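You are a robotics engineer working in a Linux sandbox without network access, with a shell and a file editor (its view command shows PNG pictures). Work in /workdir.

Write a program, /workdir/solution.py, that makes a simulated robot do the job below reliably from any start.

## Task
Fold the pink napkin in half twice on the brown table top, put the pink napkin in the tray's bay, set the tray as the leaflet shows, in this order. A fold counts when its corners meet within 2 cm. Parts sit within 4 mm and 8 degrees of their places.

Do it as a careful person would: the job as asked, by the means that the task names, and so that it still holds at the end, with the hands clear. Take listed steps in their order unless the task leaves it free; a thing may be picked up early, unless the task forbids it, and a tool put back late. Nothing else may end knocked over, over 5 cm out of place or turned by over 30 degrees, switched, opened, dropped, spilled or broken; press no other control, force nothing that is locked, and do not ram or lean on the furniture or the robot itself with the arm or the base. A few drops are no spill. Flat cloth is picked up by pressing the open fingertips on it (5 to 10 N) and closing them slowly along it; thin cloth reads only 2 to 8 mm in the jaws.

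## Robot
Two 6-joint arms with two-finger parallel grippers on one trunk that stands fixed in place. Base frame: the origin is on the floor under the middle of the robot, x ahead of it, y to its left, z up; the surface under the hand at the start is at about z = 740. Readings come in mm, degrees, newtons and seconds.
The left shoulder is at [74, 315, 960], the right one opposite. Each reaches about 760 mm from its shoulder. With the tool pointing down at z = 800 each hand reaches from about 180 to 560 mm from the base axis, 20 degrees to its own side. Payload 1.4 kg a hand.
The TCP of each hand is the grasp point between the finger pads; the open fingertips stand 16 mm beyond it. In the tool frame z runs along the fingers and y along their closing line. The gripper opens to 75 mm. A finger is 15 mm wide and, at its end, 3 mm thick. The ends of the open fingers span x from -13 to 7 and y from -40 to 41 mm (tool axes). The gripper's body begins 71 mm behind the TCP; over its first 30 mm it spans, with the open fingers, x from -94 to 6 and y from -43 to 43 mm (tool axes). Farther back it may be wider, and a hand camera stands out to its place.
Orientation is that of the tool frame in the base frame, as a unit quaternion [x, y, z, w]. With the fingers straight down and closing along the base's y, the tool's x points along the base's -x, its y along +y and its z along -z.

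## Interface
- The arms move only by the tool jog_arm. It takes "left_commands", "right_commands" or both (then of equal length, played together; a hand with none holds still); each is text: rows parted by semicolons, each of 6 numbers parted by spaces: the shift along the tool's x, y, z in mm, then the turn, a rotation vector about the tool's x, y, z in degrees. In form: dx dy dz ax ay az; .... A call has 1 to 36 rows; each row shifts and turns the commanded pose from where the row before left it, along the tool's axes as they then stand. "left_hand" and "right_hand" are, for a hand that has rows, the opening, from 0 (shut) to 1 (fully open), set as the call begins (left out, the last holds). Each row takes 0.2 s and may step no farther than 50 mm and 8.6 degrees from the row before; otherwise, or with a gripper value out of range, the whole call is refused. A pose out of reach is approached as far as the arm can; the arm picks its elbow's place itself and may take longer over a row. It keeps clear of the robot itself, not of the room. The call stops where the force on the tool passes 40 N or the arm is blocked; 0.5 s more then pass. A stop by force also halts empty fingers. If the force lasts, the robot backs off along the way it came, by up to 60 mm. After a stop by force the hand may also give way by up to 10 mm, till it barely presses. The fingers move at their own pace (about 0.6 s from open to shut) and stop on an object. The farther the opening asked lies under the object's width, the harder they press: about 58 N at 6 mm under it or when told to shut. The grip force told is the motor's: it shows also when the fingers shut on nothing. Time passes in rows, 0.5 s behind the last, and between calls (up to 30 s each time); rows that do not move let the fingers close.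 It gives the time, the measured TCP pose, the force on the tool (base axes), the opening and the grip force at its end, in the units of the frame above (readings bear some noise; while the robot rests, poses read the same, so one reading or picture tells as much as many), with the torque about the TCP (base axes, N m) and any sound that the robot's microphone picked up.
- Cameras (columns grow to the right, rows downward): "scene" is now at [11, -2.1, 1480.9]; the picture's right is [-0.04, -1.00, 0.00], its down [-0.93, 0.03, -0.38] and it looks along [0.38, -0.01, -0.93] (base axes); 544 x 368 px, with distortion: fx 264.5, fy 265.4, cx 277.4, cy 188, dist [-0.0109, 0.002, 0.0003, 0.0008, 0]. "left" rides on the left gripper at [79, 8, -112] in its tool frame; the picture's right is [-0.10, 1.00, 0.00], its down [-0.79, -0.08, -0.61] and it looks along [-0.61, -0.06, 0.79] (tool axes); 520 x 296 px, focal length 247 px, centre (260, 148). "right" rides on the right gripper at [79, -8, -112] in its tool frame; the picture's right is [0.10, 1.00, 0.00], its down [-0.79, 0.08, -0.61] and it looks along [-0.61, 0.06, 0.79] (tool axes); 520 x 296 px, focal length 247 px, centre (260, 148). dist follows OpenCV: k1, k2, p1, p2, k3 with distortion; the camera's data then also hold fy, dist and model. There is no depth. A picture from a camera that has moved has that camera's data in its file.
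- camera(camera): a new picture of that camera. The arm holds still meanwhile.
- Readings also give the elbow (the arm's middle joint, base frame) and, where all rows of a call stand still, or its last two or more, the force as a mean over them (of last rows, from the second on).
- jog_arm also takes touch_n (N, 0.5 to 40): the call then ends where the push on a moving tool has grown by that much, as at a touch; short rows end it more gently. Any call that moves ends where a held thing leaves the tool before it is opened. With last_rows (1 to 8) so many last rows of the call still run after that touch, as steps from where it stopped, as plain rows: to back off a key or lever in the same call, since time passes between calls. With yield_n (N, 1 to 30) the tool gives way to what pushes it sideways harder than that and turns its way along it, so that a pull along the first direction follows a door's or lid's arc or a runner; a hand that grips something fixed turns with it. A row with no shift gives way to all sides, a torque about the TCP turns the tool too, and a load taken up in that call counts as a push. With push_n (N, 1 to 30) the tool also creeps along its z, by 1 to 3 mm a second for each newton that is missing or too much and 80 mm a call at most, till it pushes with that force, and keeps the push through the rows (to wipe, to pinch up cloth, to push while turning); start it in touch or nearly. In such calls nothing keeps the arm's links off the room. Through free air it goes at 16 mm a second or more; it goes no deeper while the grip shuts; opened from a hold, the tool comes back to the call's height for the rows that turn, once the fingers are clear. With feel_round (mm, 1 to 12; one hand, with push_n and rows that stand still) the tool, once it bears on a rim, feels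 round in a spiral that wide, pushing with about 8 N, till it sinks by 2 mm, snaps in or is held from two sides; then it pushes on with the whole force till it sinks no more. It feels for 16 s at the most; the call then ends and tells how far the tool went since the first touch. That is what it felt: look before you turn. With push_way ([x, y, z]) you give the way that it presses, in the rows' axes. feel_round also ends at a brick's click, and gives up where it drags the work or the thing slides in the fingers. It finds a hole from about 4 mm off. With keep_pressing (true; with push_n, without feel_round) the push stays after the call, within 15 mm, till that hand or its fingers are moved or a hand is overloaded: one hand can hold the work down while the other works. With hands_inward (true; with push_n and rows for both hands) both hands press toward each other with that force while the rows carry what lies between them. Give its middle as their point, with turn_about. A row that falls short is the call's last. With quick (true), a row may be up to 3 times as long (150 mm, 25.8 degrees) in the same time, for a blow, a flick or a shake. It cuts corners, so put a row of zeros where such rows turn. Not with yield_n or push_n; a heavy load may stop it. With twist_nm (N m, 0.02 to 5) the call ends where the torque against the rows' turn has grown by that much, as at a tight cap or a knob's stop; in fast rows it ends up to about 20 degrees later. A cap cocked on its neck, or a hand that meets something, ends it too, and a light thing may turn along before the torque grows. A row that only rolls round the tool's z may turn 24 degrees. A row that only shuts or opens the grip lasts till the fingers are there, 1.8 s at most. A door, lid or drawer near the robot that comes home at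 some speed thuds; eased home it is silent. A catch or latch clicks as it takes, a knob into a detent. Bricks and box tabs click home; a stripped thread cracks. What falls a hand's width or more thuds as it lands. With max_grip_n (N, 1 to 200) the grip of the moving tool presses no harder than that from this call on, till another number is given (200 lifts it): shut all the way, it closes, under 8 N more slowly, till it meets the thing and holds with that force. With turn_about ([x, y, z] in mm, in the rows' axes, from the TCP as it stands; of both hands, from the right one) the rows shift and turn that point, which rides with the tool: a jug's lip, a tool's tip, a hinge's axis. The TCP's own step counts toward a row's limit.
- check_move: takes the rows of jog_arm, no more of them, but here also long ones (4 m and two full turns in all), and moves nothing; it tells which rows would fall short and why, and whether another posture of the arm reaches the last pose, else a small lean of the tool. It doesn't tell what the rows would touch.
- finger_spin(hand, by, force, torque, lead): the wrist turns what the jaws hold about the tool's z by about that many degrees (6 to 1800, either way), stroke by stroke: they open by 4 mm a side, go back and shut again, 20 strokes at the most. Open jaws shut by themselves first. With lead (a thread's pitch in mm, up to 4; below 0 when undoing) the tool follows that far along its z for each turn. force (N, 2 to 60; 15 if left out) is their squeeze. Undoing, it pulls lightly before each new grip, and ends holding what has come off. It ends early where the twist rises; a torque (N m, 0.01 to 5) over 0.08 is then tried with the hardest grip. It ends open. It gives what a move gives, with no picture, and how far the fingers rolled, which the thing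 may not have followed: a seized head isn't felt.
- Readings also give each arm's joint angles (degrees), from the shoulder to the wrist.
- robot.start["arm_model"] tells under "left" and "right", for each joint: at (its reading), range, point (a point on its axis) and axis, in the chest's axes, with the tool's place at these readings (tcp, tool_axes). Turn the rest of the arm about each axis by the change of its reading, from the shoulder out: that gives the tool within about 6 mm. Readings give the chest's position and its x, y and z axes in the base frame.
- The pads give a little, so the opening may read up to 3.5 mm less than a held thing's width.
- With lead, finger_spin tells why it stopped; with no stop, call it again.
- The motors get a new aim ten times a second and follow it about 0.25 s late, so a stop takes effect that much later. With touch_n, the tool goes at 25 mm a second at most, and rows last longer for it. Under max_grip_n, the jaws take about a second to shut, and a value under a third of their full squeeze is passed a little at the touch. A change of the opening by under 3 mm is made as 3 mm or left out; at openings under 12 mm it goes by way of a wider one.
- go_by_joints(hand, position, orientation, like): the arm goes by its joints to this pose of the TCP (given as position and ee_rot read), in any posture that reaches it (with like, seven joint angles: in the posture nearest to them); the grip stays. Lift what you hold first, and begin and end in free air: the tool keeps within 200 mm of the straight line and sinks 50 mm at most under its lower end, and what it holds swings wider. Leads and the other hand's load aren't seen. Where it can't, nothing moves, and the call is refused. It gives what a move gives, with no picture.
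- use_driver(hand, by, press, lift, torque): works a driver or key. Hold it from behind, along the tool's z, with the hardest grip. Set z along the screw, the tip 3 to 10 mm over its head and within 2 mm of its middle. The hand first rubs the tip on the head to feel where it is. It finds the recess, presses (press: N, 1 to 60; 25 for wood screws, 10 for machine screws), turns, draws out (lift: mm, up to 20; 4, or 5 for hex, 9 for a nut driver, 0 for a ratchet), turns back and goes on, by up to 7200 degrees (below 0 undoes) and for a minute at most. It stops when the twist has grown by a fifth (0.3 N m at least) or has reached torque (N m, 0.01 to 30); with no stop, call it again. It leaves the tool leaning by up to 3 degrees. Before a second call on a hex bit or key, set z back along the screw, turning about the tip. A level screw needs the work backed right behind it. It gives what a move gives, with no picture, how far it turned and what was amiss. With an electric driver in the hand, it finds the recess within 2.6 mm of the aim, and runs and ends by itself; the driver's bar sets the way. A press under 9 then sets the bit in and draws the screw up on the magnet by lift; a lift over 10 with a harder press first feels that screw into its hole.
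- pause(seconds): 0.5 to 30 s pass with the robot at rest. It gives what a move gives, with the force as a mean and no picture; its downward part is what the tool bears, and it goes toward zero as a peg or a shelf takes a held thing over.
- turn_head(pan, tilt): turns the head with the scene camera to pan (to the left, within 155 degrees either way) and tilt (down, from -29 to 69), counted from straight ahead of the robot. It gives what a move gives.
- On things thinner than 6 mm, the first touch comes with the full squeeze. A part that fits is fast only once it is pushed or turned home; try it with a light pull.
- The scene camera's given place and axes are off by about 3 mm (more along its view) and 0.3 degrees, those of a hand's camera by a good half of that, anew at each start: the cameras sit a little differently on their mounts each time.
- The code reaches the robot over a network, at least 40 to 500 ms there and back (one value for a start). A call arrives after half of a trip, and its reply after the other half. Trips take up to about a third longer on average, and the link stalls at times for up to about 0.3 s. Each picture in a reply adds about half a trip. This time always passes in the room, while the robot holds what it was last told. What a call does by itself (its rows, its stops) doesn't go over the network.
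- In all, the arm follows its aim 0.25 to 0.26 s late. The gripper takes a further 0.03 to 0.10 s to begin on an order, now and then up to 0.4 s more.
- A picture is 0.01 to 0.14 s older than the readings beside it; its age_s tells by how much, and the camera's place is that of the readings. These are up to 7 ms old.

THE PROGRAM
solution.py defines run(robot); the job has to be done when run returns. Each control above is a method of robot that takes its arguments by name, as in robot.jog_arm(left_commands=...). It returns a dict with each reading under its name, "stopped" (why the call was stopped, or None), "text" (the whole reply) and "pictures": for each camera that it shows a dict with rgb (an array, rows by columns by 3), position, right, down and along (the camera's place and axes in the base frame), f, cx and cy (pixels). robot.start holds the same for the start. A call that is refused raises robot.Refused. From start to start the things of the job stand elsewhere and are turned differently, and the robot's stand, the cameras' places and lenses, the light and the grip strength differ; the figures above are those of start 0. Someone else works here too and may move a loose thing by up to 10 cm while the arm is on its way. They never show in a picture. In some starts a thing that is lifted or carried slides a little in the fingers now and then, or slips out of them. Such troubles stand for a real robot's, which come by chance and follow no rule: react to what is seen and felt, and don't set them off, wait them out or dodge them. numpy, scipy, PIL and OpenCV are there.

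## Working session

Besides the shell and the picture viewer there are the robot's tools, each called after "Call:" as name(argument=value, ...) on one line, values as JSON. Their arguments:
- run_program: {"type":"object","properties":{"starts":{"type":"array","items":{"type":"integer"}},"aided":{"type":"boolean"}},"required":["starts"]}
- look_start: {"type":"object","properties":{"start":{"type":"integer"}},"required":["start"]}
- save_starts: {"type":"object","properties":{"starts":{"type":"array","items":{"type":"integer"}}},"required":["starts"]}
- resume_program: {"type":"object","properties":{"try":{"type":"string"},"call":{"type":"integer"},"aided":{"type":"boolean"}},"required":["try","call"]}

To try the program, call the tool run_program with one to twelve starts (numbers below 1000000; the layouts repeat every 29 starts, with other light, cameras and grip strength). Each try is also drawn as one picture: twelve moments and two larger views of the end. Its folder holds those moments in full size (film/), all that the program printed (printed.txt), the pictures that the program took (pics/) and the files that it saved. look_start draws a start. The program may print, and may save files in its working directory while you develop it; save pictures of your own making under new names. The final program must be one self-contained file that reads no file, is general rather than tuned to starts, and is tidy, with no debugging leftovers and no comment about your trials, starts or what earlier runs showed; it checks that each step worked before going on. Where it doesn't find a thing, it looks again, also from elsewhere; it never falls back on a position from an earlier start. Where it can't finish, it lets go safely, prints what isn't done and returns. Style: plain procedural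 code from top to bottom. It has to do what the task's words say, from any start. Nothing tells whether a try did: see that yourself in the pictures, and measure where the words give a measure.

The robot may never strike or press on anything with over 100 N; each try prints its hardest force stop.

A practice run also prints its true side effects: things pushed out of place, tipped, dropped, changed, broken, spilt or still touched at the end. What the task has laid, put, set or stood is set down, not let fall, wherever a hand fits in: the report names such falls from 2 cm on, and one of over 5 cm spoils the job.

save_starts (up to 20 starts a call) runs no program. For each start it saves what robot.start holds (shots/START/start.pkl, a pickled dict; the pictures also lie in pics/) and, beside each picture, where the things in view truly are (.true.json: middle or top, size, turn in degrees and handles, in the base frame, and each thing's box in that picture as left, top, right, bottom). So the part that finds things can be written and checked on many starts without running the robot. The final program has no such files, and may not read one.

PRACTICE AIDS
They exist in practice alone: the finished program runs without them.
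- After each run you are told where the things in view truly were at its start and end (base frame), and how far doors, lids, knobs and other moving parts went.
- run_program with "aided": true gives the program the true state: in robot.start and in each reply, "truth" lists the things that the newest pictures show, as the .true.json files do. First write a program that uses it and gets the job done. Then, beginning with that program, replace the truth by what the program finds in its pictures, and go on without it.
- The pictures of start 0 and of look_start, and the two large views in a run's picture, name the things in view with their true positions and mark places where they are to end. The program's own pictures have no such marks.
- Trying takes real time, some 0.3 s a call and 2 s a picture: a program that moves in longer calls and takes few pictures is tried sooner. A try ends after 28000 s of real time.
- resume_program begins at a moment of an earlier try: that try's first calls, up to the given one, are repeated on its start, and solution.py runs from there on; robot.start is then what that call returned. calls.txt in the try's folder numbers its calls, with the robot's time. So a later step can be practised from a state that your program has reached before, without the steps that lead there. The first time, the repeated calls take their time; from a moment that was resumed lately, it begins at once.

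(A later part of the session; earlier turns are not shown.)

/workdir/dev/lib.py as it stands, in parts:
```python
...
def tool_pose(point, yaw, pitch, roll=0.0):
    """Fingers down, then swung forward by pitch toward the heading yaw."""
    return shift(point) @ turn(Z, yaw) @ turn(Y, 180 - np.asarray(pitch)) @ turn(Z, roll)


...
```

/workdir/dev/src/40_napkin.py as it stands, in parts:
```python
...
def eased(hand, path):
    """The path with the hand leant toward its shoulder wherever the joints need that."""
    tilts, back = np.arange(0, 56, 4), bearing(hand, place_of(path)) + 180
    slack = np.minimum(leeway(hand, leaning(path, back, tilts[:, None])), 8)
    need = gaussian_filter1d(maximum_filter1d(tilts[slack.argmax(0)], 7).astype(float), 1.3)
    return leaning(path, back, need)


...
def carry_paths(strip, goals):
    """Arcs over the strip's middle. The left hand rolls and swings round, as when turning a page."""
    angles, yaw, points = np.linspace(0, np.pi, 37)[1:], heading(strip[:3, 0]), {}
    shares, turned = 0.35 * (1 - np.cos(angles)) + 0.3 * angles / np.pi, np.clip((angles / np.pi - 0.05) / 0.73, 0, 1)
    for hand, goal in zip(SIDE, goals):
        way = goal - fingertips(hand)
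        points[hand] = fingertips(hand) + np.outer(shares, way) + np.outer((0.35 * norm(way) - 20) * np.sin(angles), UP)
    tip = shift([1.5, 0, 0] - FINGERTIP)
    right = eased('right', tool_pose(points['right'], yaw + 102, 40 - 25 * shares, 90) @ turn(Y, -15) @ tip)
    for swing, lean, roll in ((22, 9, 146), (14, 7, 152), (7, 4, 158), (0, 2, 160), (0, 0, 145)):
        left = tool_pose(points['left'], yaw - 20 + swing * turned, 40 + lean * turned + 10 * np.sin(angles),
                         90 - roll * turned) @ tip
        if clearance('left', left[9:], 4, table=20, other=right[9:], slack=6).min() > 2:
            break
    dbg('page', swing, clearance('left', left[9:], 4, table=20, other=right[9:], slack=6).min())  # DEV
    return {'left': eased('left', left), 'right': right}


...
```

```bash
cd /workdir/dev; cat src/60_main.py src/38_survey.py; cat devwrap.py none.py; cat v1.py | head -60
```

```text
# ---------------------------------------------------------------- the job

def put_aside(hand):
    """Set the load down on the table, at a spot where the hand has room, or else where it is."""
    load = ARM[hand].load
    if foot(hand)[2] < TABLE + 110 and ground_at(foot(hand)[None])[0]:
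        glide(hand, raised(tool(hand), TABLE + 115 - 55 * (load.kind != 'rose') - foot(hand)[2]), 6, free=False)
    spots = np.vstack([free_spots(load.thing, relay_point())[:4], free_spots(load.thing, foot(hand), 200)[:4]])
    for goals in [shift(spots)] * (load.kind != 'rose') + [lying_poses(load.thing, spots)]:
        tools, rating, _ = best_poses(hand, load.thing, goals, inv(load.pose), load.width + 8, [12, 25])
        for pose in tools[rating > 0][np.argsort(-rating[rating > 0])[:9:4]]:
            if travel(hand, raised(pose, 16)):
                return set_down(hand, pose @ load.pose)
    lower(hand, tool(hand), tool(hand)[2, 3] - TABLE)
    release(hand, load_pose(hand))


def free_hands():
    """After a mishap: set down what is still held, and take both hands up."""
    take_readings(WORLD.robot.pause(seconds=1))
    for arm in ARM.values():
        arm.push = np.zeros(3)
        if arm.load and not holds_load(arm):
            arm.load = None
    empty = [hand for hand in SIDE if ARM[hand].load is None]
    hanging = {hand: line(tool(hand), raised(tool(hand), TABLE + 40 - fingertips(hand)[2]), 9) for hand in empty
               if holds_cloth(hand) and ARM[hand].squeeze > 5 and fingertips(hand)[2] > TABLE + 50}
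    if hanging:
        follow(hanging, free=False)
    for hand in empty:
        if tool(hand)[2, 3] < TABLE + 220:
            let_go(hand, 16)
    for hand in set(SIDE) - set(empty):
        travel(OTHER[hand], parking_pose(OTHER[hand]))
        put_aside(hand)
    park_both()


def persist(action, attempts=8):
    """Do a step, and try it again after a mishap."""
    for attempt in range(attempts):
        try:
            if attempt:
                free_hands()
                survey(anew=attempt % 2 == 0)
            return action()
        except Mishap as mishap:
            print('A mishap: %s.' % mishap)
            dbg('MISHAP', mishap)  # DEV
            last = mishap
    raise last


def with_room(cloth_step):
    """A step on the napkin. Where the hands lack room, more is cleared away; at last they lean farther."""
    def action():
        pitches = np.array([0, -6, 10, -14, -25, 20, -35, 30])
        for margin, count in ((30, 3), (55, 4), (85, 4), (85, 6), (85, 8)):
            try:
                clear_around_napkin(margin)
                return cloth_step(pitches[:count])
            except Crowded as crowded:
                dbg('CROWDED', margin)  # DEV
                last = crowded
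        raise last
    return action


def halve(axis, fold):
    """Fold the napkin, unless it is folded along this axis already, and make sure that it is."""
    def is_folded():
        return napkin_frame(find_napkin())[1 + axis] < 0.65 * NAPKIN

    if not is_folded():
        fold()
        if not is_folded():
            raise Mishap('the napkin has not stayed folded')


def get_ready():
    """Find everything on the table, and the errors of both arms."""
    start_arms(WORLD.robot.start)
    rise_from_start()
    for pan, tilt in ((0, 60), (-10, 64), (8, 56), (0, 67)):
        take_readings(WORLD.robot.turn_head(pan=pan, tilt=tilt))
        scene = look('scene')
        if find_fittings(scene):
            break
    else:
        raise Mishap('the tray is not to be seen')
    find_things([scene], [])
    for hand in SIDE:
        if not any(calibrate(hand, find_napkin()) for _ in range(3)):
            raise Mishap('the %s camera does not agree with the head camera' % hand)
        if hand == 'left':
            survey(anew=True)


def run(robot):
    WORLD.robot = robot
    jobs = [('turn the napkin over', with_room(turn_napkin_over)),
            ('fold it', lambda: halve(X, with_room(first_fold))),
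            ('fold it again', lambda: halve(Y, second_fold)),
            ('put it in the bay', put_napkin_in_bay)]
    jobs += [('set the ' + step.kind, lambda step=step: set_part(step)) for step in STEPS]
    done = 0
    try:
        get_ready()
        checkpoint(0)  # DEV
        for _, action in jobs:
            persist(action)
            done += 1
            checkpoint(done)  # DEV
    except Mishap as mishap:
        print('Stopped, because %s. Not done: %s.' % (mishap, ', '.join(name for name, _ in jobs[done:])))
    for _ in range(3):
        try:
            return free_hands()
        except Mishap as mishap:
            print('A mishap while letting go: %s.' % mishap)


# ---------------------------------------------------------------- finding the things

# Coloured bands of the things: the tints against the table's, and from what height to what height.
BANDS = {'bottle': [((-0.44, -0.04, -0.38), 50, 122), ((0.11, -0.3, 0.0), 138, 182)],
         'sleeve': [((0.33, -0.04, -0.3), 30, 44)],
         'vase': [((-0.29, 0.22, 0.15), 12, 78)],
         'block': [((0.04, -0.18, 0.25), 25, 43)],
         'flute': [((-0.21, 0.16, -0.55), 118, 118)],
         'rose': [((0.55, 0.2, -0.15), 106, 110), ((-0.3, -0.03, -0.15), 4, 90)]}
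LYING_BANDS = {**BANDS, 'sleeve': [((0.25, -0.04, 0.0), 8, 40)],
               'flute': [((-0.15, 0.09, 0.47), 12, 106)]}
KINDS = ('bottle', 'sleeve', 'vase', 'block', 'flute', 'flute', 'rose')


def table_cells(size):
    return cells(WORLD.table[:2] - TABLE_HALF + 12, WORLD.table[:2] + TABLE_HALF - 12, size).reshape(-1, 3)


def likeness(view, colour):
    """How much each pixel has this colour, from 0 for the table's own colour to 1."""
    if not hasattr(view, 'tints'):
        spots = table_cells(12)
        pixels = project(view, spots[gap_to_fittings(spots + 5 * UP) > 10])[None]
        bare = sample(view.hidden | napkin_mask(view), pixels, 1.0)[0] == 0
        view.tints = tints(view)
        if bare.sum() > 12:
            WORLD.wood[view.camera] = np.median(sample(view.tints, pixels)[0][bare], 0)
        view.tints -= WORLD.wood.get(view.camera, WORLD.wood['scene'])
    weights = np.array([1, 1, 0.3])
    return np.clip(1.2 - 1.3 * norm((view.tints - colour) * weights, axis=-1) / norm(colour * weights), 0, 1)


def colour_scores(views, kind, poses):
    """How well the pictures show a thing's colours at each pose, and other colours beside it."""
    axes, total = poses[:, None, :3, 2], 0
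    bands = (BANDS if poses[0, 2, 2] > 0.8 else LYING_BANDS)[kind]
    for colour, low, high in bands:
        z = np.linspace(low, high, int((high - low) / 16) + 1 + (high > low))[:, None]
        middles, radius, found, seen = place_of(poses)[:, None] + z * axes, radius_at(kind, z), 0, 0
        for view in views:
            side = unit(np.cross(axes, place_of(view.pose) - middles))
            ways = np.array([0 * side, side, -side, np.cross(side, axes), np.cross(axes, side)])
            inside = project(view, middles + 0.55 * radius * ways)
            beside = project(view, middles + (radius + 7) * ways[1:3])
            image = likeness(view, colour) * ~view.hidden
            weight = 1 - sample(view.hidden, inside, 1.0).mean(0)
            found += (sample(image, inside).mean(0) - 0.8 * weight * sample(image, beside).mean(0)).mean(1)
            seen += weight.mean(1)
        total += found / (seen + 0.3)
    return total / len(bands)


def lying_pose(kind, point, yaw, along=0.5):
    """A thing on its side with its top toward a heading and this share of its length over a point."""
    slope = {'rose': 7.0, 'flute': 3.0}.get(kind, 0.0)
    rest = 9.5 if kind == 'rose' else max(radius for _, radius in PROFILE[kind])
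    middle = point + (0.5 - along) * height_of(kind) * level(yaw) + rest * UP
    return shift(middle) @ turn(Z, yaw) @ turn(Y, 90 - slope) @ shift([0, 0, -height_of(kind) / 2])


def lying_candidates(views, kind, spots):
    """Poses on the side that have the first coloured band where that colour shows most."""
    colour, low, high = LYING_BANDS[kind][0]
    along = (low + high) / 2 / height_of(kind)
    lifted = spots + radius_at(kind, (low + high) / 2) * UP
    shown = sum(sample(likeness(view, colour) * ~view.hidden, project(view, lifted)) for view in views)
    spots = spots[np.argsort(-shown)[:250]]
    return np.concatenate([lying_pose(kind, spots, yaw, along) for yaw in np.arange(0.0, 360, 6)])


def surface_points(thing):
    heights = np.linspace(0, height_of(thing.kind), int(height_of(thing.kind) / 12) + 2)[:, None, None]
    return carried(thing.pose, radius_at(thing.kind, heights) * level(np.arange(0, 360, 30)) + heights * UP)


def hide(view, things):
    """The view with these things masked."""
    slices = [rings[k:k + 2].reshape(-1, 3) for rings in map(surface_points, things) for k in range(len(rings) - 1)]
    return Record(**{**vars(view), 'hidden': view.hidden | covered(view, slices, 1)})


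def middle_of(thing):
    return place_of(thing.pose @ shift([0, 0, height_of(thing.kind) / 2]))


def upright(thing):
    return thing.pose[2, 2] > 0.8


def loose_things():
    return [thing for thing in WORLD.things if thing.seat is None]


def forget(thing):
    WORLD.things = [other for other in WORLD.things if other is not thing]


def refit(views, thing, off=7):
    """Fit a thing that rests on the table or, less evenly, on the tray. Gives how well its outline agrees."""
    rough = ground_at(surface_points(thing)).any()
    spread = [off, off, 2 + 4 * rough, 0.5 + 4 * rough, 0.5 + 4 * rough, 0.5 if upright(thing) else 5]
    pose, agree = fit_thing(views, thing, thing.pose, spread, shift(middle_of(thing)))
    if agree > 0.3:
        thing.pose = pose
    return agree


def search(views, kind, spots):
    """The thing that the pictures show best. One that has been upset may lie on its side."""
    choices = [] if kind == 'rose' else [shift(spots)]
    if kind == 'rose' or (WORLD.surveyed and kind != 'block'):
        choices.append(lying_candidates(views, kind, spots))
    found = []
    for poses in choices:
        scores = colour_scores(views, kind, poses)
        thing = Record(kind=kind, pose=poses[scores.argmax()], score=scores.max(), seat=None, agree=0, shown=0)
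        found.append(thing)
        if kind in ('flute', 'sleeve') and not upright(thing):
            reversed_pose = nudged(thing.pose, shift(middle_of(thing)), np.array([0, 0, 0, 0, 0, 180.0]))
            found.append(Record(**{**vars(thing), 'pose': reversed_pose}))
    for thing in found * (kind != 'block'):
        thing.agree = np.nan_to_num(refit(views, thing))
    return max(found, key=lambda thing: thing.score + thing.agree)


def find_things(views, known):
    """Add what is missing to the things known, the clearest first. Gives whether all were seen."""
    WORLD.things, kinds, views = list(known), list(KINDS), [hide(view, known) for view in views]
    for thing in known:
        kinds.remove(thing.kind)
    for kind in kinds:
        spots = table_cells(4)
        if WORLD.surveyed and kind != 'block':
            spots += ground_at(spots)[:, None] * UP
        above = spots + (20 if WORLD.surveyed else 10) * UP
        gaps = [gap_to_fittings(above)] + [gap_to_thing(thing, above) for thing in WORLD.things]
        thing = search(views, kind, spots[np.min(gaps, 0) > (-4 if kind == 'rose' else 4)])
        if thing.score > (0.4 if upright(thing) else 0.2):
            WORLD.things.append(thing)
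            views = [hide(view, [thing]) for view in views]
    return len(WORLD.things) == len(KINDS)


def showing(view, thing):
    """How well a picture shows a thing at or just beside its place."""
    beside = cells((-8, -8), (8, 8), 4).reshape(-1, 3) - TABLE * UP
    return colour_scores([view], thing.kind, shift(beside) @ thing.pose).max()


def find_tray_again(scene):
    tray, agree = fit_tray(scene, WORLD.tray, hide(scene, WORLD.things).hidden)
    if agree > 70:
        WORLD.tray = levelled(tray)
    else:
        find_fittings(scene)
    for thing in WORLD.things:
        if thing.seat is not None:
            thing.pose = WORLD.tray @ thing.seat


def tours(known):
    """Lists of (target, yaw, pitch) for closer looks: at what has been found anew, then all over."""
    if known and len(WORLD.things) == len(KINDS):
        yield [(middle_of(thing), yaw, pitch) for thing in WORLD.things[len(known):]
               for yaw, pitch in ((0, -10), (50, 25), (-50, 25))]
    for stops in (((-250, 355, 0, -10), (0, 335, 0, 0), (-170, 5, 0, 0)),
                  ((-130, 315, 50, 20), (-130, 235, -50, 20)),
                  ((-100, -250, 0, 10), (-100, -350, 45, 25))):
        yield [(WORLD.table + [x, y, 30], yaw, pitch) for x, y, yaw, pitch in stops]


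def survey(anew=False):
    """Look whether all stands where it was, and find what does not from several sides."""
    park_both()
    scene = look('scene')
    find_tray_again(scene)
    doubted = [kind for kind in KINDS if anew and (kind != 'block' or not WORLD.surveyed)]
    known = [thing for thing in WORLD.things if thing.seat is not None
             or (thing.kind not in doubted and showing(scene, thing) > 0.5 * thing.shown - 0.05)]
    if len(known) < len(KINDS):
        dbg('survey lost', *['%s %.2f/%.2f' % (t.kind[:2], showing(scene, t), t.shown) for t in WORLD.things if known and not any(t is k for k in known)])  # DEV
        views = [scene]
        find_things(views, known)
        for tour in tours(known):
            for target, yaw, pitch in tour:
                hand = 'left' if target[1] > WORLD.table[1] - 150 else 'right'
                views += filter(None, [peek(hand, target, yaw, pitch, distance=400, slant=24)])
            park_both()
            if find_things(views, known):
                break
        tell_things()  # DEV
    WORLD.surveyed = True
    for thing in WORLD.things:
        thing.shown = showing(scene, thing)

# ================= DEV
import pickle, time, copy, traceback
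np.set_printoptions(precision=1,suppress=True,linewidth=170)
class Stop(Exception): pass
CAP=1e9;STOP=99;START=None
LOG=[];TRUTH={};LASTT=[]
class Proxy:
    def __init__(s,r):
        s.r=r;s.start=r.start;s.Refused=r.Refused;s.n=0;s.note('start',{},dict(r.start))
    def note(s,name,kw,r):
        r={k:v for k,v in r.items()}
        if 'clock' in r: s.last=r
        if r.get('truth'): LASTT[:]=r['truth']
        for t in r.get('truth') or []:
            k=t['name'].split()[-1];c=t.get('centre',t.get('top'))
            if k=='flute':
                ks=[q for q in ('flute','flute2') if q in TRUTH]
                d=[norm(np.subtract(TRUTH[q]['centre'],c)) for q in ks]
                k=ks[int(np.argmin(d))] if d and (min(d)<60 or len(d)==2) else ('flute2' if d else 'flute')
            TRUTH[k]=t
        LOG.append((name,kw,r,copy.deepcopy(ARM)))
    def __getattr__(s,name):
        def f(**kw):
            if s.last['clock']>CAP: raise Stop()
            s.n+=1
            try: r=getattr(s.r,name)(**kw)
            except s.Refused as e:
                s.n-=1;LOG.append((name,kw,{'refused':str(e)},None));dbg('REFUSED',name,str(e)[:150]);raise
            s.note(name,kw,r)
            if r.get('stopped'): dbg('STOPPED',r['stopped'],{k:v for k,v in kw.items() if 'comm' not in k})
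            return r
        return f
DBG=[]
def dbg(*a):
    DBG.append('#%d t%.0f '%(WORLD.robot.n,WORLD.robot.last['clock'])+' '.join(('%.1f'%x if isinstance(x,float) else str(x)) for x in a))
def checkpoint(tag):
    if START is not None and isinstance(tag,int) and tag<=START: return
    w={k:v for k,v in vars(WORLD).items() if k!='robot'}
    pickle.dump((WORLD.robot.n,ARM,w,TRUTH),open('ck_%s.pkl'%tag,'wb'));dbg('CHECKPOINT',tag)
    if tag in (1,2,3,4,10): r4('NAP%d'%tag)
    if tag==STOP: look('scene');raise Stop()
def truth_world():
    WORLD.things=[]
    for k,t in TRUTH.items():
        kind=k.rstrip('2');c=np.array(t.get('centre',t.get('top')))
        if kind in PROFILE:
            WORLD.things.append(Record(kind=kind,pose=shift(c)@turn(Z,t['yaw'])@turn(Y,t['tilt'])@shift([0,0,-height_of(kind)/2])))
        if kind=='tray': WORLD.tray=shift([*c[:2],TABLE])@turn(Z,t['yaw']+90)
        if kind=='leaflet': WORLD.leaflet=shift([*c[:2],TABLE])@turn(Z,t['yaw']+90)@shift([-96,0,0])
_run=globals().get('run')
def run(robot):
    WORLD.robot=Proxy(robot)
    if START is not None:
        global get_ready,persist
        _persist=persist;n=[0]
        def get_ready(): restore()
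        def persist(a,*k):
            n[0]+=1
            if n[0]>START: return _persist(a,*k)
    try: (globals().get('body') or _run)(WORLD.robot)
    except Stop: pass
    except Exception: dbg('EXC',*[l.strip()[:110] for l in traceback.format_exc().split('\n') if l.strip() and not set(l.strip())<=set('~^')][-3:])
    finally:
        pickle.dump(LOG,open('log.pkl','wb'));open('dbg.txt','w').write('\n'.join(DBG)+'\n')
LAYOUT={(603,378):0,(278,215):1,(583,229):2,(562,297):3,(503,307):4,(424,164):5,(528,261):6,(493,328):7,(749,272):8,(621,155):9,(356,279):10,(326,409):11,(502,239):12,(342,347):13,(661,153):14,(300,249):15,(758,259):16,(437,183):17,(525,255):18,(363,192):19,(657,259):20,(432,391):21,(733,363):22,(296,235):23,(618,318):24,(591,390):25,(444,197):26,(335,436):27,(672,304):28}
def layout():
    c=TRUTH['bottle']['centre'][:2];return LAYOUT[min(LAYOUT,key=lambda k:norm(np.subtract(k,c)))]
def nap(tag=''):
    t=TRUTH['napkin'];c=np.array(t['own_corners']);dbg(tag,'NAP',c.astype(int).tolist(),'top',t['top_z'],'open',t['lies_open']);return c
def restore():
    import base64
    st=WORLD.robot.start;cks=[pickle.loads(base64.b64decode(c)) for c in CK]
    n,arm,w,t=min(cks,key=lambda c:sum(norm(place_of(chain(h,c[1][h].joints)[-1])-st[h+'_position']) for h in SIDE) if 'left_position' in st else 0)
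    for a in arm.values():
        pass
    ARM.update(arm);vars(WORLD).update(w);TRUTH.update(t);WORLD.robot.n=n
def gaps(tag=''):
    T=nap(tag);d=norm(T[:,None,:2]-T[None,:,:2],axis=-1);dbg('GAPS',d[np.triu_indices(4,1)].round())
def C(): return np.array(TRUTH['napkin']['own_corners']) if AIDED() else np.zeros((4,3))
def r4(tag):
    if not AIDED(): return dbg(tag,[ARM[h].width for h in SIDE])
    c=C();r=c-c[0];d=norm(c[:,None]-c[None],axis=-1)
    s=('c3',r[3].astype(int),'c1',r[1].astype(int),'c2-c1',(c[2]-c[1]).astype(int)) if d.max()>100 else ('x',r[:,0].astype(int),'y',r[:,1].astype(int),'z',r[:,2].astype(int),'MAX',d.max())
    dbg(tag,'c0',c[0].astype(int),*s,'top',TRUTH['napkin']['top_z']-740,[ARM[h].width for h in SIDE])

def true_c(kind,near):
    c=[t for t in LASTT if t['name'].split()[-1]==kind]
    return min(c,key=lambda t:norm(np.subtract(t['centre'],near))) if c else None
def tell_left(thing,pose,agree,seat):
    t=true_c(thing.kind,middle_of(thing)) if AIDED() else None
    o=['left',thing.kind,'%.2f'%agree,I(place_of(thing.pose-pose))]
    if t is not None: o+=['true',I(np.array(t['centre'])-middle_of(Record(kind=thing.kind,pose=pose))),'t%d'%t['tilt']]
    dbg(*o)
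def AIDED(): return bool(TRUTH)
def tell_things():
    o=[]
    for t in WORLD.things:
        if t.seat is None:
            c=middle_of(t);d=min([norm((np.array(u['centre'])-c)[:2]) for k,u in TRUTH.items() if k.rstrip('2')==t.kind],default=-1)
            o.append('%s%s %d/%d %s'%(t.kind[:2],'' if upright(t) else '_',100*t.score,100*t.agree,('%d'%d if d<9 else '!!%d'%d)))
    dbg(len(WORLD.things),' | '.join(o))
def show_plan(thing,p):
    dbg('plan',p.hand,thing.kind,'h%d p%d w%d'%(p.grip[2,3],round(np.degrees(np.arccos(-p.grip[2,2]))),p.width),I(place_of(p.take)[:2]),'to',I(place_of(p.goal)[:2]),'room %d'%p.room)
def true_hole(step):
    T=TRUTH['tray'];return place_of(shift([*T['centre'][:2],TABLE])@turn(Z,T['yaw']+90)@shift([HOLE_X,HOLES[step.hole][0],8+step.rim]))
def true_rel(step):
    est=load_pose('right');h=height_of(step.kind)/2
    t=true_c(step.kind,place_of(est)+h*UP)
    if t is None: return np.full(3,99.),-1
    return np.array(t['centre'])-h*est[:3,2]-true_hole(step),t['tilt']
def I(v): return ','.join('%d'%round(x) for x in v)
def tell_aim(step,mouth,ahead):
    if not AIDED(): return
    rel,tilt=true_rel(step);dbg('AIM err',I(foot('right')-mouth-step.beyond*ahead-rel),'t%d'%tilt)
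def tell_depth(tag,step,mouth,aim=None):
    o='%s %d'%(tag,mouth[2]-foot('right')[2])
    if aim is not None: o+='[%s]'%I((foot('right')-place_of(aim))[:2])
    if AIDED() and LOOKS:
        look('right');rel,tilt=true_rel(step);o+='(%s t%d)'%(I(rel),tilt)
    dbg('D',o)
LOOKS=False
PEEP=False
def peep(tag):
    if PEEP: look('right');dbg('PEEP',tag)

_sf=second_fold;_le=let_ends_go
def n1(across,along):
    draw_off(18,{'left':(50*along+6*UP,58*along-22*across+45*UP),'right':(30*along+4*UP,36*along+50*UP)})
def n3(across,along):
    open_to('left',14);g=ARM['left'].goal;t=shift([1.5,0,0]-FINGERTIP)
    P=np.array([shift(k/18*(10*along+8*UP))@g@inv(t)@turn(Z,-k*7.5)@t for k in range(1,19)])
    follow({'left':eased('left',P)});r4('rolled');peep('rolled')
    _le(across,along)
def second_fold():
    global PAGE,LEFT_GOAL,let_ends_go
    k=VARS.get((layout(),int(abs(ARM['left'].errors[0])*1000)%2),0)
    PAGE,LEFT_GOAL,let_ends_go=[((8,-55,53),(0,-51,24),_le),((-22,72,52),(3,-58,16),n1),((-22,72,52),(3,-58,16),n3)][k];dbg('VAR',['A','N1','N3'][k])
    _sf()
VARS={(l,b):k for l,k in {2:0,4:1,12:2,19:1,21:0,24:2}.items() for b in (0,1)}
```

```bash
cd /workdir/dev; cat src/50_parts.py
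```

```text
# ---------------------------------------------------------------- planning a grip

# How a thing is held: heights on its axis, angles of the hand to that axis, and how far toward the
# fingertips it sits, each with the best first. The second table serves to stand a lying thing up,
# the third to move it as it lies.
HOLDS = {'flute': ((58, 50, 66, 78), (35, 40, 30, 45, 20, 50, 60, 10), (0,)),
         'sleeve': ((42, 36), (30, 20, 40, 10, 0, 48, 55, 62), (0, 8)),
         'bottle': ((156,), (20, 10, 30, 0, 40, 50, 60, 70), (0,)),
         'vase': ((45, 36), (35, 45, 25, 15, 0, 55), (0,)),
         'rose': ((106,), (55, 50, 60, 65), (6,))}
RAISING = {'flute': ((60, 72), (50, 58, 42), (0,)), 'sleeve': ((28,), (50, 42, 58), (0,)),
           'bottle': ((72, 86), (62, 70, 54), (0,)), 'vase': ((38,), (50, 57, 42), (2,)),
           'rose': HOLDS['rose']}
SQUARE_ON = (88, -88, 103, -73, 73, -103, 118, -58, 58, -118, 133, -43, 43, -133)
ACROSS = {'flute': ((58, 72, 44), SQUARE_ON, (0,)), 'sleeve': ((22,), SQUARE_ON, (0,)),
          'bottle': ((62, 80), SQUARE_ON, (0,)), 'vase': ((30,), SQUARE_ON, (3,)),
          'rose': ((62, 48, 30), (83, -83, 98, -68, 68, -98, 113, -53, 53, -113, 125, -40, 40, -125), (9,))}
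SPINS = turn(Z, np.arange(0, 360, 10))
BACK_OFF = 85.0
HOVER = 17.0


def girth(kind, grip):
    """The opening with which the fingers hold a thing."""
    if kind == 'rose':
        return 30.0 if grip[2, 3] > 95 else 2 * radius_at(kind, 0)
    return 2 * radius_at(kind, grip[2, 3] + np.linspace(-12, 40 * abs(grip[2, 2]), 14)).max()


def grip_pose(height, angle, out):
    """The tool's pose in the frame of the thing that it holds."""
    return tool_pose([0, 0, height], 0, angle) @ shift([4, 0, -out])


def rim_shows(poses, load, middle, radius):
    """What share of a hole's rim the hand's camera sees from each pose, past its load and all else."""
    rim, shares = middle + radius * level(np.arange(0, 360, 15)), []
    for pose in poses:
        rays = carried(inv(pose), rim) - CAMERA
        seen = in_sight(Record(pose=pose @ shift(CAMERA)), rim + UP, also=[Record(kind=load.kind, pose=pose @ load.pose)])
        shares.append((seen & (np.arctan2(-rays[:, 0], rays[:, 2]) > np.radians(7.5))).mean())
    return np.array(shares)


def best_poses(hand, thing, poses, grip, width, rises):
    """Tool poses for this grip on a thing at any of these poses, with their ratings and rooms."""
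    tools = (poses[:, None] @ SPINS @ grip).reshape(-1, 4, 4)
    order = np.repeat(np.arange(len(poses)), len(SPINS))
    ends = tools, raised(tools, rises[-1]), tools @ shift([0, 0, -BACK_OFF])
    slack = np.min([leeway(hand, end) for end in ends], 0)
    usable = (slack > 3) & (tools[:, 2, 2] < -0.2) & (abs(tools[:, 2, 1]) < 0.35)
    tools, order, slack = tools[usable], order[usable], slack[usable]
    ways = [tools @ shift([0, 0, -back]) for back in (0, 25, 55, BACK_OFF)]
    ways += [raised(tools, rise) for rise in rises]
    room = clearance(hand, np.array(ways), width, but=[thing], table=13, fittings=10,
                     other=parking_pose(OTHER[hand])).min(0)
    twist = abs(joints_for(hand, tools)[:, 4:] - [90, 0]).sum(1)
    rating = np.minimum(room, 12) + 0.2 * np.minimum(room, 25) + 0.3 * np.minimum(slack, 12)
    return tools, rating - 0.02 * twist - 0.1 * order - 20 * abs(tools[:, 2, 1]), room


def plan_move(hand, thing, goals, holds, rise=25, hole=None):
    """The grip, and the tool poses at which to take a thing and to set it down at one of the goals."""
    plans = []
    for choice in product(*map(enumerate, holds[thing.kind])):
        ranks, hold = np.transpose(choice)
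        grip = grip_pose(*hold)
        load = Record(kind=thing.kind, pose=inv(grip))
        held = load_balls(load)
        if held[held[:, 0] > -100, 2].min() < -67 or not len(goals):
            continue
        for spare in (24, 13):
            width = min(girth(thing.kind, grip) + spare, JAWS)
            takes, rating, room = best_poses(hand, thing, thing.pose[None], grip, width, [25])
            if room.max(initial=0) > 9:
                break
        if room.max(initial=0) < 3:
            continue
        puts, put_rating, put_room = best_poses(hand, thing, goals, grip, girth(thing.kind, grip) + 8, [rise / 2, rise])
        if put_room.max(initial=0) > 1:
            if hole:
                shows = rim_shows(raised(puts, 20 + HOVER), load, place_of(goals[0]) + 20 * UP, hole)
                put_rating += 30 * np.minimum(shows, 0.4)
            plans.append(Record(hand=hand, grip=grip, width=width, take=takes[rating.argmax()],
                                goal=puts[put_rating.argmax()] @ inv(grip), room=room[rating.argmax()],
                                score=rating.max() + put_rating.max() - ranks @ [1.5, 1, 4] + 0.1 * spare))
    return max(plans, key=lambda plan: plan.score, default=None)


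def free_spots(thing, around, reach=100):
    """Places on the table near a point that are clear of everything else, the best first."""
    spots = cells(around[:2] - reach, around[:2] + reach, 25).reshape(-1, 3)
    gaps = [gap_to_edge(spots) + 20, gap_to_fittings(spots + 10 * UP)]
    gaps += [gap_to_thing(other, spots + 10 * UP) for other in WORLD.things if other is not thing]
    room = np.min(gaps, 0)
    stretch = np.maximum(spots[:, 0] - 560, 0)
    order = (norm(spots[:, :2] - around[:2], axis=1) + 1.5 * stretch - 5 * np.minimum(room, 90)).argsort()
    return spots[order][room[order] > 68]


def lying_poses(thing, spots):
    return np.array([lying_pose(thing.kind, spot, yaw) for spot in spots for yaw in range(0, 360, 30)])


def relay_point():
    """Where both hands reach."""
    return np.array([max(WORLD.table[0] - TABLE_HALF[0] + 120, 400), WORLD.tray[1, 3] + 270, TABLE])


# ---------------------------------------------------------------- taking and setting down

def load_pose(hand):
    return tool(hand) @ ARM[hand].load.pose


def foot(hand):
    return place_of(load_pose(hand))


def move_load(hand, poses, **options):
    follow({hand: np.array(poses) @ inv(ARM[hand].load.pose)}, free=False, **options)


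def lower(hand, aim, drop, lag=4.5):
    """Let the tool down in small steps, in line with a pose, until it lags because something bears it."""
    height, lags = tool(hand)[2, 3], []
    while height > aim[2, 3] - drop:
        height -= 2.5
        follow({hand: [raised(aim, height - aim[2, 3])]}, free=False, onward=True)
        lags.append(tool(hand)[2, 3] - height)
        if lags[-1] > min(lags) + lag:
            break
    dbg('  lags', np.array(lags))  # DEV


def take(thing, plan):
    """Look at a thing from close by, take it and lift it a little."""
    hand, arm, before = plan.hand, ARM[plan.hand], thing.pose
    show_plan(thing, plan)  # DEV
    reach_for(hand, plan.take @ shift([0, 0, -BACK_OFF]), 3, max_grip_n=60, **{hand + '_hand': plan.width / JAWS})
    agree, thing.shown = refit([look(hand)], thing), np.inf
    dbg('confirm %.2f' % agree, place_of(thing.pose - before))  # DEV
    if agree < 0.3:
        raise Mishap('the %s is not where it was' % thing.kind)
    grip = thing.pose @ inv(before) @ plan.take
    lowest = carried(grip, hand_balls(plan.width)[:, :3])[:, 2].min() - TABLE - ground_at(place_of(grip)[None])[0]
    grip = raised(grip, max(0, 1 - lowest))
    glide(hand, grip @ shift([0, 0, -24]), 12, within=2)
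    if thing.kind == 'rose' and lowest < 5:
        glide(hand, raised(grip, 6), 5)
        lower(hand, grip, 14)
        follow({hand: [raised(tool(hand), 1)]}, free=False)
    else:
        glide(hand, grip, 5, free=upright(thing))
    open_to(hand, 0, 9)
    width = girth(thing.kind, plan.grip)
    dbg('gripped', arm.width, 'of', width)  # DEV
    if not max(2, width - 9) < arm.width < width + 6:
        raise Mishap('the fingers have missed the %s' % thing.kind)
    held = inv(tool(hand)) @ thing.pose @ inv(before) @ plan.take @ inv(plan.grip)
    held[1, 3] -= place_of(held @ shift([0, 0, plan.grip[2, 3]]))[1]
    arm.load = Record(kind=thing.kind, pose=held, thing=thing, width=arm.width)
    forget(thing)
    lifted = raised(tool(hand), 18)
    glide(hand, lifted, 5)
    settle({hand: lifted}, 4)


def fit_load(hand, views):
    """See how the load sits in the hand. It may slide between the pads and swing about their middle."""
    load, held = ARM[hand].load, load_pose(hand)
    pivot = tool(hand) @ turn(Y, np.degrees(np.arctan2(load.pose[0, 2], load.pose[2, 2])))
    fits = []
    for swing, slide in ((0, 0), (0, -14), (14, 0), (-14, 0), (28, 0), (-28, 0)):
        start = nudged(held, pivot, np.array([0, 0, slide, 0, swing, 0]))
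        pose, agree = fit_thing(views, load, start, [2.5, 1.2, 5, 1, 4, 1], pivot)
        fits.append((np.nan_to_num(agree) - 0.1 * bool(fits), pose))
        if fits[-1][0] > 0.5:
            break
    agree, pose = max(fits, key=lambda fit: fit[0])
    dbg('  load %.2f' % agree, len(fits), place_of(pose - held), 'tilt', np.degrees(np.arcsin(pose[:2, 2])))  # DEV
    if agree > 0.3:
        load.pose = inv(tool(hand)) @ pose


def let_go(hand, spare=10):
    """Open the fingers a little and draw them back."""
    arm = ARM[hand]
    open_to(hand, arm.width + spare, 5)
    backs = tool(hand) @ shift(np.arange(8, BACK_OFF + 4, 8)[:, None] * -UP)
    follow({hand: eased(hand, backs) if leeway(hand, backs).min() < 1 else backs}, free=False)
    renew_aim(hand)


def release(hand, pose, seat=None):
    """Leave the load at a pose and make sure that it stays there."""
    thing, ARM[hand].load = ARM[hand].load.thing, None
    follow({hand: [tool(hand)]}, free=False)
    thing.pose, thing.shown = pose, np.inf
    WORLD.things.append(thing)
    let_go(hand)
    view = look(hand)
    agree = refit([view], thing)
    tell_left(thing, pose, agree, seat)  # DEV
    if agree < 0.3 and seat is None:
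        raise Mishap('the %s has not stayed where it was put' % thing.kind)
    thing.shown = 0
    if seat is not None:
        thing.pose, thing.seat = pose, seat


def set_down(hand, goal):
    load = ARM[hand].load
    reach_for(hand, raised(goal, 16) @ inv(load.pose), 3)
    fit_load(hand, [look(hand)])
    glide(hand, raised(goal, 6) @ inv(load.pose), 3.5, free=False)
    lower(hand, goal @ inv(load.pose), 14)
    release(hand, goal)


def move_thing(thing, plan):
    take(thing, plan)
    set_down(plan.hand, plan.goal)


def plan_aside(thing, spots):
    """A plan to move a thing to one of these spots, standing or lying as it does."""
    if upright(thing):
        return plan_move('left', thing, shift(spots[:12]), HOLDS)
    return plan_move('left', thing, lying_poses(thing, spots[:12:2]), ACROSS)


def plan_closer(thing):
    """A plan to stand a thing, or else to lay it, where the right hand can take it."""
    spots = free_spots(thing, relay_point() - (0 if upright(thing) else np.array([30, 20, 0])))
    hands = sorted(SIDE, key=lambda hand: norm(middle_of(thing) - root(hand)))
    for hand in hands * (thing.kind != 'rose'):
        plan = plan_move(hand, thing, shift(spots[:3]), HOLDS if upright(thing) else RAISING)
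        if plan:
            return plan
    if upright(thing):
        return None
    grip, goals = grip_pose(*(values[0] for values in RAISING[thing.kind])), lying_poses(thing, spots[:12:2])
    rated = np.array([best_poses('right', thing, goal[None], grip, 60, [25])[1].max(initial=0) for goal in goals])
    choices = [goals[np.argsort(-rated)[:min(14, (rated > 10).sum())]]]
    if norm((middle_of(thing) - relay_point())[:2]) > 100:
        choices.append(goals)
    return next(filter(None, (plan_move(hand, thing, goals, ACROSS) for goals in choices for hand in hands)), None)


def free_of_neighbour(thing):
    """Move the neighbour away that keeps the hands from a thing."""
    things = WORLD.things
    neighbours = [other for other in loose_things() if other is not thing and other.kind != 'block']
    for other in sorted(neighbours, key=lambda other: norm(middle_of(other) - middle_of(thing)))[:3]:
        forget(other)
        helps, WORLD.things = plan_closer(thing), things
        spots = free_spots(other, middle_of(other), 250)
        spots = spots[np.minimum(norm(spots - middle_of(thing), axis=1), norm(spots - relay_point(), axis=1)) > 170]
        plan = helps and plan_aside(other, spots)
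        if plan:
            return move_thing(other, plan)
    raise Mishap('no hand can take the %s' % thing.kind)


def clear_around_napkin(margin):
    """Move the parts that lie on the napkin, or stand this close beside it, farther off."""
    for _ in range(6):
        near, depth, width = napkin_frame(find_napkin())

        def gap(points):
            return gap_to_box(near, [-200, -width / 2, -99], [max(depth, 300) + 25, width / 2, 300], points)

        close = [thing for thing in loose_things() if thing.kind != 'block'
                 and gap(surface_points(thing)).min() < margin + {'rose': 12, 'bottle': 40}.get(thing.kind, 0)]
        for thing in sorted(close, key=lambda thing: (not upright(thing), gap(middle_of(thing)))):
            spots = free_spots(thing, middle_of(thing), 400)
            plan = plan_aside(thing, spots[(gap(spots) > margin + 85 + 30 * (thing.kind == 'bottle')) & (carried(inv(near), spots)[:, Y] > 0)])
            if plan:
                move_thing(thing, plan)
                break
        else:
            return


# ---------------------------------------------------------------- setting the tray

# The leaflet's steps: the thing, its hole, how high over the hole's floor it rests and enters,
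# and by how much its rounded foot looks farther off than it is.
STEPS = [Record(kind=kind, hole=hole, rest=rest, rim=rim, beyond=beyond) for kind, hole, rest, rim, beyond in (
    ('sleeve', 'sleeve', 0, 20, 2.1), ('bottle', 'sleeve', 4, 44, 0), ('vase', 'vase', 0, 20, 1.3),
    ('rose', 'vase', 14, 84, 0), ('flute', 'left flute', 0, 20, 1.2), ('flute', 'right flute', 0, 20, 1.2))]


def seat_pose(step, height):
    return WORLD.tray @ shift([HOLE_X, HOLES[step.hole][0], TRAY_FLOOR + height])


def sighting(view, point, across, along):
    """A point with the weight that a picture gives it: more across the line of sight than along it."""
    ray = unit(point - place_of(view.pose))
    return point, (np.eye(3) - np.outer(ray, ray)) / across ** 2 + np.outer(ray, ray) / along ** 2


def fuse(sightings):
    return np.linalg.solve(sum(weight for _, weight in sightings), sum(weight @ point for point, weight in sightings))


def without_load(view, lift=0.0):
    return hide(view, [Record(kind=ARM['right'].load.kind, pose=raised(load_pose('right'), lift))])


def see_hole(step, mouth):
    """Fit the right hand's load and find its hole, in one picture. Also gives how much of the rim shows.

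    The rim is masked while the load is fitted, or it would pass for the load's foot.
    """
    view, radius = look('right'), HOLES[step.hole][1]
    rail = hide(view, WORLD.things)
    point, share = find_hole(without_load(rail, 10), mouth, radius)
    rim = covered(view, point + radius * level(np.arange(0, 360, 12)[:, None] + [0, 12]), 2)
    view.hidden = view.hidden | (rim & ~without_load(rail, 10).hidden & (share > 0.14))
    fit_load('right', [view])
    point, share = find_hole(without_load(rail), mouth, radius)
    dbg('  hole %.2f' % share, point - mouth)  # DEV
    return sighting(view, point, 0.4, 50), share


def sight_hole(step, mouth, seen):
    """A list with the best sighting of a hole so far. Where too little of it shows, look from aside."""
    sight, share = see_hole(step, mouth)
    if share > 0.3 or (seen and share > 0.14 and norm(sight[0] - mouth) < 5):
        return [sight]
    if seen:
        return seen
    load, start = ARM['right'].load, raised(tool('right'), mouth[2] + HOVER - foot('right')[2])
    offsets = np.array(list(product((0, 15, 28), (-36, -22, 22, 36), (0, 14))))
    poses = shift(offsets @ turn(Z, heading(start[:3, 2]))[:3, :3].T) @ start
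    room = clearance('right', poses, load.width, load, table=13)
    rating = rim_shows(poses, load, mouth, HOLES[step.hole][1]) - 0.002 * norm(offsets, axis=1)
    sights = [(share, sight)]
    for pose in poses[room > 4][np.argsort(-rating[room > 4])[:2]]:
        glide('right', pose, 8)
        sights.append(see_hole(step, mouth)[::-1])
        glide('right', start, 8)
        if sights[-1][0] > 0.3:
            break
    share, sight = max(sights, key=lambda entry: entry[0])
    if share < 0.14:
        raise Mishap('the place for the %s is not to be seen' % step.kind)
    return [sight]


def sight_holder(step, mouth, seen):
    """A list with the best sighting so far of the mouth of the sleeve or the vase.

    The left hand looks on from the side. The load in its picture tells how the two arms differ.
    """
    load, views = ARM['right'].load, [look('right'), look('left')]
    view, holder = views[1], next(thing for thing in WORLD.things if thing.kind == step.hole)
    view.hidden |= covered(view, [carried(tool('right'), np.array(list(product((-22, 22), repeat=3))))])
    pose, agree = fit_thing([view], load, load_pose('right'), [6, 6, 6, 2, 4, 2], tool('right'))
    dbg('  watch %.2f' % agree, place_of(pose) - foot('right'))  # DEV
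    if not agree > 0.3:
        fit_load('right', views[:1])
        return seen
    offset = place_of(tool('right') - pose @ inv(load.pose))
    view.pose = shift(offset) @ view.pose
    fit_load('right', views)
    fits = [fit_thing([without_load(view)], holder, shift(guess - step.rim * UP), [6, 6, 5, 0.7, 0.7, 0.7], shift(guess))
            for guess in (mouth, place_of(seat_pose(step, step.rim)) + offset)]
    pose, agree = max(fits, key=lambda fit: np.nan_to_num(fit[1]))
    dbg('  holder %.2f' % agree, place_of(pose @ shift(step.rim * UP)) - mouth)  # DEV
    return [sighting(view, place_of(pose @ shift(step.rim * UP)), 0.4, 6)] if agree > 0.22 else seen


def run_up(goal, lead):
    """The joints stick, so come down on a pose from above, again and again until it is met.

    lead is how far the command has to lie beside the goal; gives what it has become.
    """
    for attempt in range(5):
        aim = shift(lead) @ goal
        move_load('right', [*line(load_pose('right'), raised(aim, 26), 10), *line(raised(aim, 26), aim, 4.5)])
        miss = foot('right') - place_of(goal)
        dbg('  run up', miss)  # DEV
        if norm(miss[:2]) < 1.0 + 0.15 * attempt:
            break
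        lead = lead - miss * [1, 1, 0.4] * (0.9 if attempt == 0 else 0.6)
    return lead


def wobble(aim, angle):
    """Rock the load round on its foot under a light push, so that it works its way into a hole."""
    centre = raised(aim, foot('right')[2] - aim[2, 3])
    swings = np.interp(np.arange(28), [-1, 3, 18, 27], [0, angle, angle, 0])[:, None] * level(45 * np.arange(28))
    ARM['right'].push = -2 * UP
    move_load('right', nudged(centre, centre, np.c_[0 * swings, swings]))
    ARM['right'].push = np.zeros(3)


def sink_in(step, mouth, aim):
    """Let the load down into a mouth, as long as it makes headway. Gives whether it is home."""
    for _ in range(3):
        lower('right', aim @ inv(ARM['right'].load.pose), step.rim - step.rest + 12)
        tell_depth('low', step, mouth, aim)  # DEV
        depth = mouth[2] - foot('right')[2]
        if depth > 0.75 * (step.rim - step.rest) + 3 * (step.kind == 'bottle'):
            return True
        wobble(aim, np.degrees(1.6 / radius_at(step.kind, 10)) * (step.kind != 'rose'))
        tell_depth('wob', step, mouth, aim)  # DEV
        if mouth[2] - foot('right')[2] < depth + 2:
            break
    return False


def roomy_spin(step, mouth, spin):
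    """This spin of the load, or the nearest other one, at which the hand has room all the way in."""
    load, way = ARM['right'].load, shift(mouth + np.outer((step.rest - step.rim, 0, HOVER), UP))
    for change in (0, 10, -10, 20, -20, 30, -30):
        room = clearance('right', way @ turn(Z, spin + change) @ inv(load.pose), load.width, table=13, fittings=12)
        if room.min() > (0 if change else -4):
            return spin + change
    raise Mishap('the %s has swung too far in the fingers' % step.kind)


def insert(step, spin):
    """Put the right hand's load into its place, turned about its own axis by spin."""
    load, into_rail = ARM['right'].load, step.kind in step.hole
    mouth = place_of(seat_pose(step, step.rim))
    known, seen, felt, lead, tries = [(mouth, np.eye(3) / 7 ** 2)], [], [], np.zeros(3), 0

    def over(point, height):
        return shift(point + height * UP) @ turn(Z, spin) @ inv(load.pose)

    reach_for('right', over(mouth, HOVER + 3), 3)
    for attempt in range(9):
        if not into_rail and (attempt == 0 or not seen):
            peek('left', mouth + 10 * UP, (0, -25, 25)[attempt % 3], 45, distance=270, room=35, slant=22)
        seen = (sight_hole if into_rail else sight_holder)(step, mouth, seen)
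        mouth, ahead = fuse(known + seen + felt), level(heading(tool('right')[:3, 2]))
        tell_aim(step, mouth, ahead)  # DEV
        spin, before = roomy_spin(step, mouth, spin), spin
        ready = spin == before and (seen or attempt > 1)
        if ready and into_rail and (not felt or attempt == 5):
            glide('right', over(mouth - 10 * ahead, 9), 4, free=False)
            lower('right', over(mouth - 10 * ahead, 0), 22, lag=7.5)
            tell_depth('touch', step, mouth)  # DEV
            felt = [(foot('right'), np.outer(UP, UP) / 0.3 ** 2)]
            mouth = fuse(known + seen + felt)
        elif ready:
            # The left camera tells least along its line of sight, so that is where to search.
            search_way = level(heading(mouth - place_of(tool('left')))) * (not into_rail)
            aim = shift(mouth + step.beyond * ahead + (0, 4, -4, 8, -8)[tries % 5] * search_way) @ turn(Z, spin)
            lead, tries = run_up(raised(aim, 7), lead), tries + 1
            if sink_in(step, mouth, shift(lead) @ aim):
                seat = seat_pose(step, step.rest)
                return release('right', seat, inv(WORLD.tray) @ seat)
        glide('right', raised(tool('right'), mouth[2] + HOVER - foot('right')[2]), 5, free=False)
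        glide('right', over(mouth, HOVER), 5, within=4)
    raise Mishap('the %s does not go in' % step.kind)


def set_part(step):
    for _ in range(6):
        survey()
        loose = [thing for thing in loose_things() if thing.kind == step.kind]
        if not loose:
            raise Mishap('the %s is not to be seen' % step.kind)
        thing = min(loose, key=lambda thing: thing.pose[1, 3])
        if thing.pose[1, 3] < relay_point()[1] + 120 and upright(thing) != (step.kind == 'rose'):
            plan = plan_move('right', thing, seat_pose(step, step.rest)[None], HOLDS, step.rim - step.rest + 40,
                             HOLES[step.hole][1] if step.kind in step.hole else None)
            if plan and plan.room > 7:
                take(thing, plan)
                return insert(step, heading(plan.goal[:3, 0]))
        plan = plan_closer(thing)
        if plan:
            move_thing(thing, plan)
        else:
            free_of_neighbour(thing)
    raise Mishap('the right hand cannot take the %s' % step.kind)
```

```bash
cd /workdir/dev; cat t77.py; cat t79.py; cat t82.py; cat none.py
```

```text
from off import *
world_from_shot(2);WORLD.things=[];WORLD.tray=shift([350,-420,740.]);WORLD.leaflet=shift([700,0,740.])
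for x0,yaw in ((368,0),(360,5),(376,-4),(352,0),(352,6)):
  for y0 in (-270,-215):
    strip=flat_pose([x0,y0],yaw);cg,e,kg=hold_poses(strip,np.array([156,0,0.]))
    for h,g in zip(SIDE,(cg@shift([0,-20,0]),kg@shift([0,-25,0]))): ARM[h].joints=motor_angles(h,raised(g,35))
    goals=carried(strip,np.array([149,316,0])+np.array([[-132,-51,24],[-26,-29,12]]))
    P=carry_paths(strip,goals)
    apart=gap_between(*(body_points(h,P[h],4) for h in SIDE))
    print('   ',x0,yaw,y0,apart[::4].round(),[int(leeway(h,P[h]).min()) for h in SIDE],[int(clearance(h,P[h],4,table=20,other=parking_pose(OTHER[h])).min()) for h in SIDE])
import glob,re,sys,numpy as np
# per-stage offsets of the top pair from the bottom pair
def nums(s): return np.array([float(x) for x in re.findall(r'-?\d+\.?\d*',re.sub(r'c\d(-c\d)?','',s))])
for d in sorted(sum((glob.glob('../runs/'+g) for g in sys.argv[1:]),[])):
    L=[l.split(' ',2)[2] for l in open(d+'/dbg.txt').read().split('\n') if l.count(' ')>2]
    o=d[9:11]+' '+d[17:];on=0
    for l in L:
        t=l.split()[0]
        if t=='NAP2': on=1;n=nums(l);o+=' [%d,%d %d,%d]'%(n[3],n[4],n[9],n[10])
        if not on: continue
        if t=='VAR': o+=l[3:]
        if t=='MISHAP': o+=' !'+l.split()[-3]
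        if t in('landed','alone','rolled','NAP3','crease','corner','there','NAP4'):
            n=nums(l[len(t):])
            if 'MAX' not in l: o+=' %s(w%.1f)'%(t[:3],n[-2] if t=='crease' else n[-1]);continue
            o+=' %s(%d,%d %d,%d%s%s)'%(t[:3] if t[0]!='N' else t,n[4],n[8],n[5],n[9],' z%d'%max(n[12:14]) if max(n[12:14])>6 else '',' w%.1f'%(n[-2] if t=='crease' else n[-1]) if t in('crease','corner') else '')
            if t[0]=='N': o+='=%d t%d'%(n[15],n[16])+('\n      ' if t=='NAP3' else '')
    print(o)
import glob,re,sys,numpy as np
def nums(s): return np.array([float(x) for x in re.findall(r'-?\d+\.?\d*',re.sub(r'c\d(-c\d)?','',s))])
N=0;G=[]
for d in sorted(sum((glob.glob('../runs/'+g) for g in sys.argv[1:]),[])):
    try: L=[l.split(' ',2)[2] for l in open(d+'/dbg.txt').read().split('\n') if l.count(' ')>2]
    except: continue
    seq=[]
    for l in L:
        t=l.split()[0]
        if t=='pinched': seq.append(tuple(nums(l)[-2:].tolist()))
        if t in('NAP1','NAP2'):
            n=nums(l[4:]);N+=1
            if len(n)<12: continue
            g=max(np.hypot(n[3],n[4]),np.hypot(n[9],n[10]))
            if t=='NAP2': G.append(g)
            if len(seq)>1 or (t=='NAP2' and g>11): print(d[8:],t,seq,n[3:5],n[9:11])
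            seq=[]
print(N,len(G),np.percentile(G,[50,80,90]))
```

```bash
cd /workdir/dev; cp -r src src_076b; python3 - <<'E'
p='src/40_napkin.py';s=open(p).read()
s=s.replace("""        left = tool_pose(points['left'], yaw - 20 + swing * turned, 40 + lean * turned + 10 * np.sin(angles),
                         90 - roll * turned) @ tip
""","""        left = eased('left', tool_pose(points['left'], yaw - 20 + swing * turned,
                                       40 + lean * turned + 10 * np.sin(angles), 90 - roll * turned) @ tip)
""")
s=s.replace("other=right[9:], slack=6).min()","other=right[9:]).min()")
s=s.replace("return {'left': eased('left', left), 'right': right}","return {'left': left, 'right': right}")
open(p,'w').write(s)
E
./build.sh; cat off.py | head -30; python3 t77.py
```

```text
import sys; sys.path.insert(0,'/workdir/dev')
import lib as L, numpy as np, pickle, cv2, json, copy, time
from lib import *
from mont import mont
from lg import shot, get
np.set_printoptions(precision=1,suppress=True,linewidth=170)
L.dbg=lambda *a: print(*[('%.1f'%x if isinstance(x,float) else x) for x in a])
class One:
    def __init__(s,r): s.r=r
    def camera(s,camera): return s.r
def load(run): return pickle.load(open(f'/workdir/runs/{run}/log.pkl','rb'))
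def views(run,cam=None):
    o=[]
    for i,(name,kw,r,arm) in enumerate(load(run)):
        if name=='camera' and (cam is None or kw['camera']==cam):
            ARM.update(arm);WORLD.robot=One(r);v=look(kw['camera']);v.n=i;v.truth=r.get('truth');v.arm=arm;o.append(v)
    return o
def shotview(s,cam='scene'):
    d,th=shot(s);start_arms(d);WORLD.robot=One(d);return look(cam),th
def bgr(v,k=1): return cv2.resize(v.rgb[...,::-1].astype(np.uint8),None,fx=k,fy=k,interpolation=cv2.INTER_CUBIC)
def dots(im,px,k=1,c=(0,255,0),r=1):
    for p in np.reshape(px,(-1,2)):
        if abs(p).max()<5000: cv2.circle(im,tuple(((p+.5)*k-.5).round().astype(int).tolist()),r,c,-1)
    return im
def world_from_shot(s):
    "truth world of a saved start; hands parked"
    d,th=shot(s);start_arms(d)
    for h in SIDE: ARM[h].joints=joints_for(h,parking_pose(h))
    WORLD.things=[];nap=None
    for t in th:
page 22 2.9
    368 0 -270 [38. 26. 25. 19.  8. 18. 24. 20.  9.] [8, 41] [37, 27]
page 22 2.9
    368 0 -215 [38. 26. 25. 19.  8. 18. 24. 20.  9.] [22, 21] [34, 28]
page 14 3.9
    360 5 -270 [49. 35. 32. 24. 16. 27. 30. 23. 12.] [9, 37] [17, 28]
page 22 2.9
    360 5 -215 [38. 26. 25. 19.  8. 18. 24. 20.  9.] [10, 33] [12, 28]
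page 22 2.9
    376 -4 -270 [38. 26. 25. 19.  8. 18. 24. 20.  9.] [15, 32] [37, 21]
page 0 3.6
    376 -4 -215 [38. 27. 28. 21. 17. 28. 31. 22.  9.] [37, 24] [39, 28]
page 22 2.9
    352 0 -270 [38. 26. 25. 19.  8. 18. 24. 20.  9.] [14, 43] [26, 27]
page 22 2.9
    352 0 -215 [38. 26. 25. 19.  8. 18. 24. 20.  9.] [20, 31] [24, 28]
page 7 2.0
    352 6 -270 [49. 36. 34. 24. 19. 30. 32. 23. 10.] [9, 38] [7, 28]
page 14 3.9
    352 6 -215 [38. 26. 27. 20. 12. 24. 27. 22. 11.] [12, 38] [7, 28]
```

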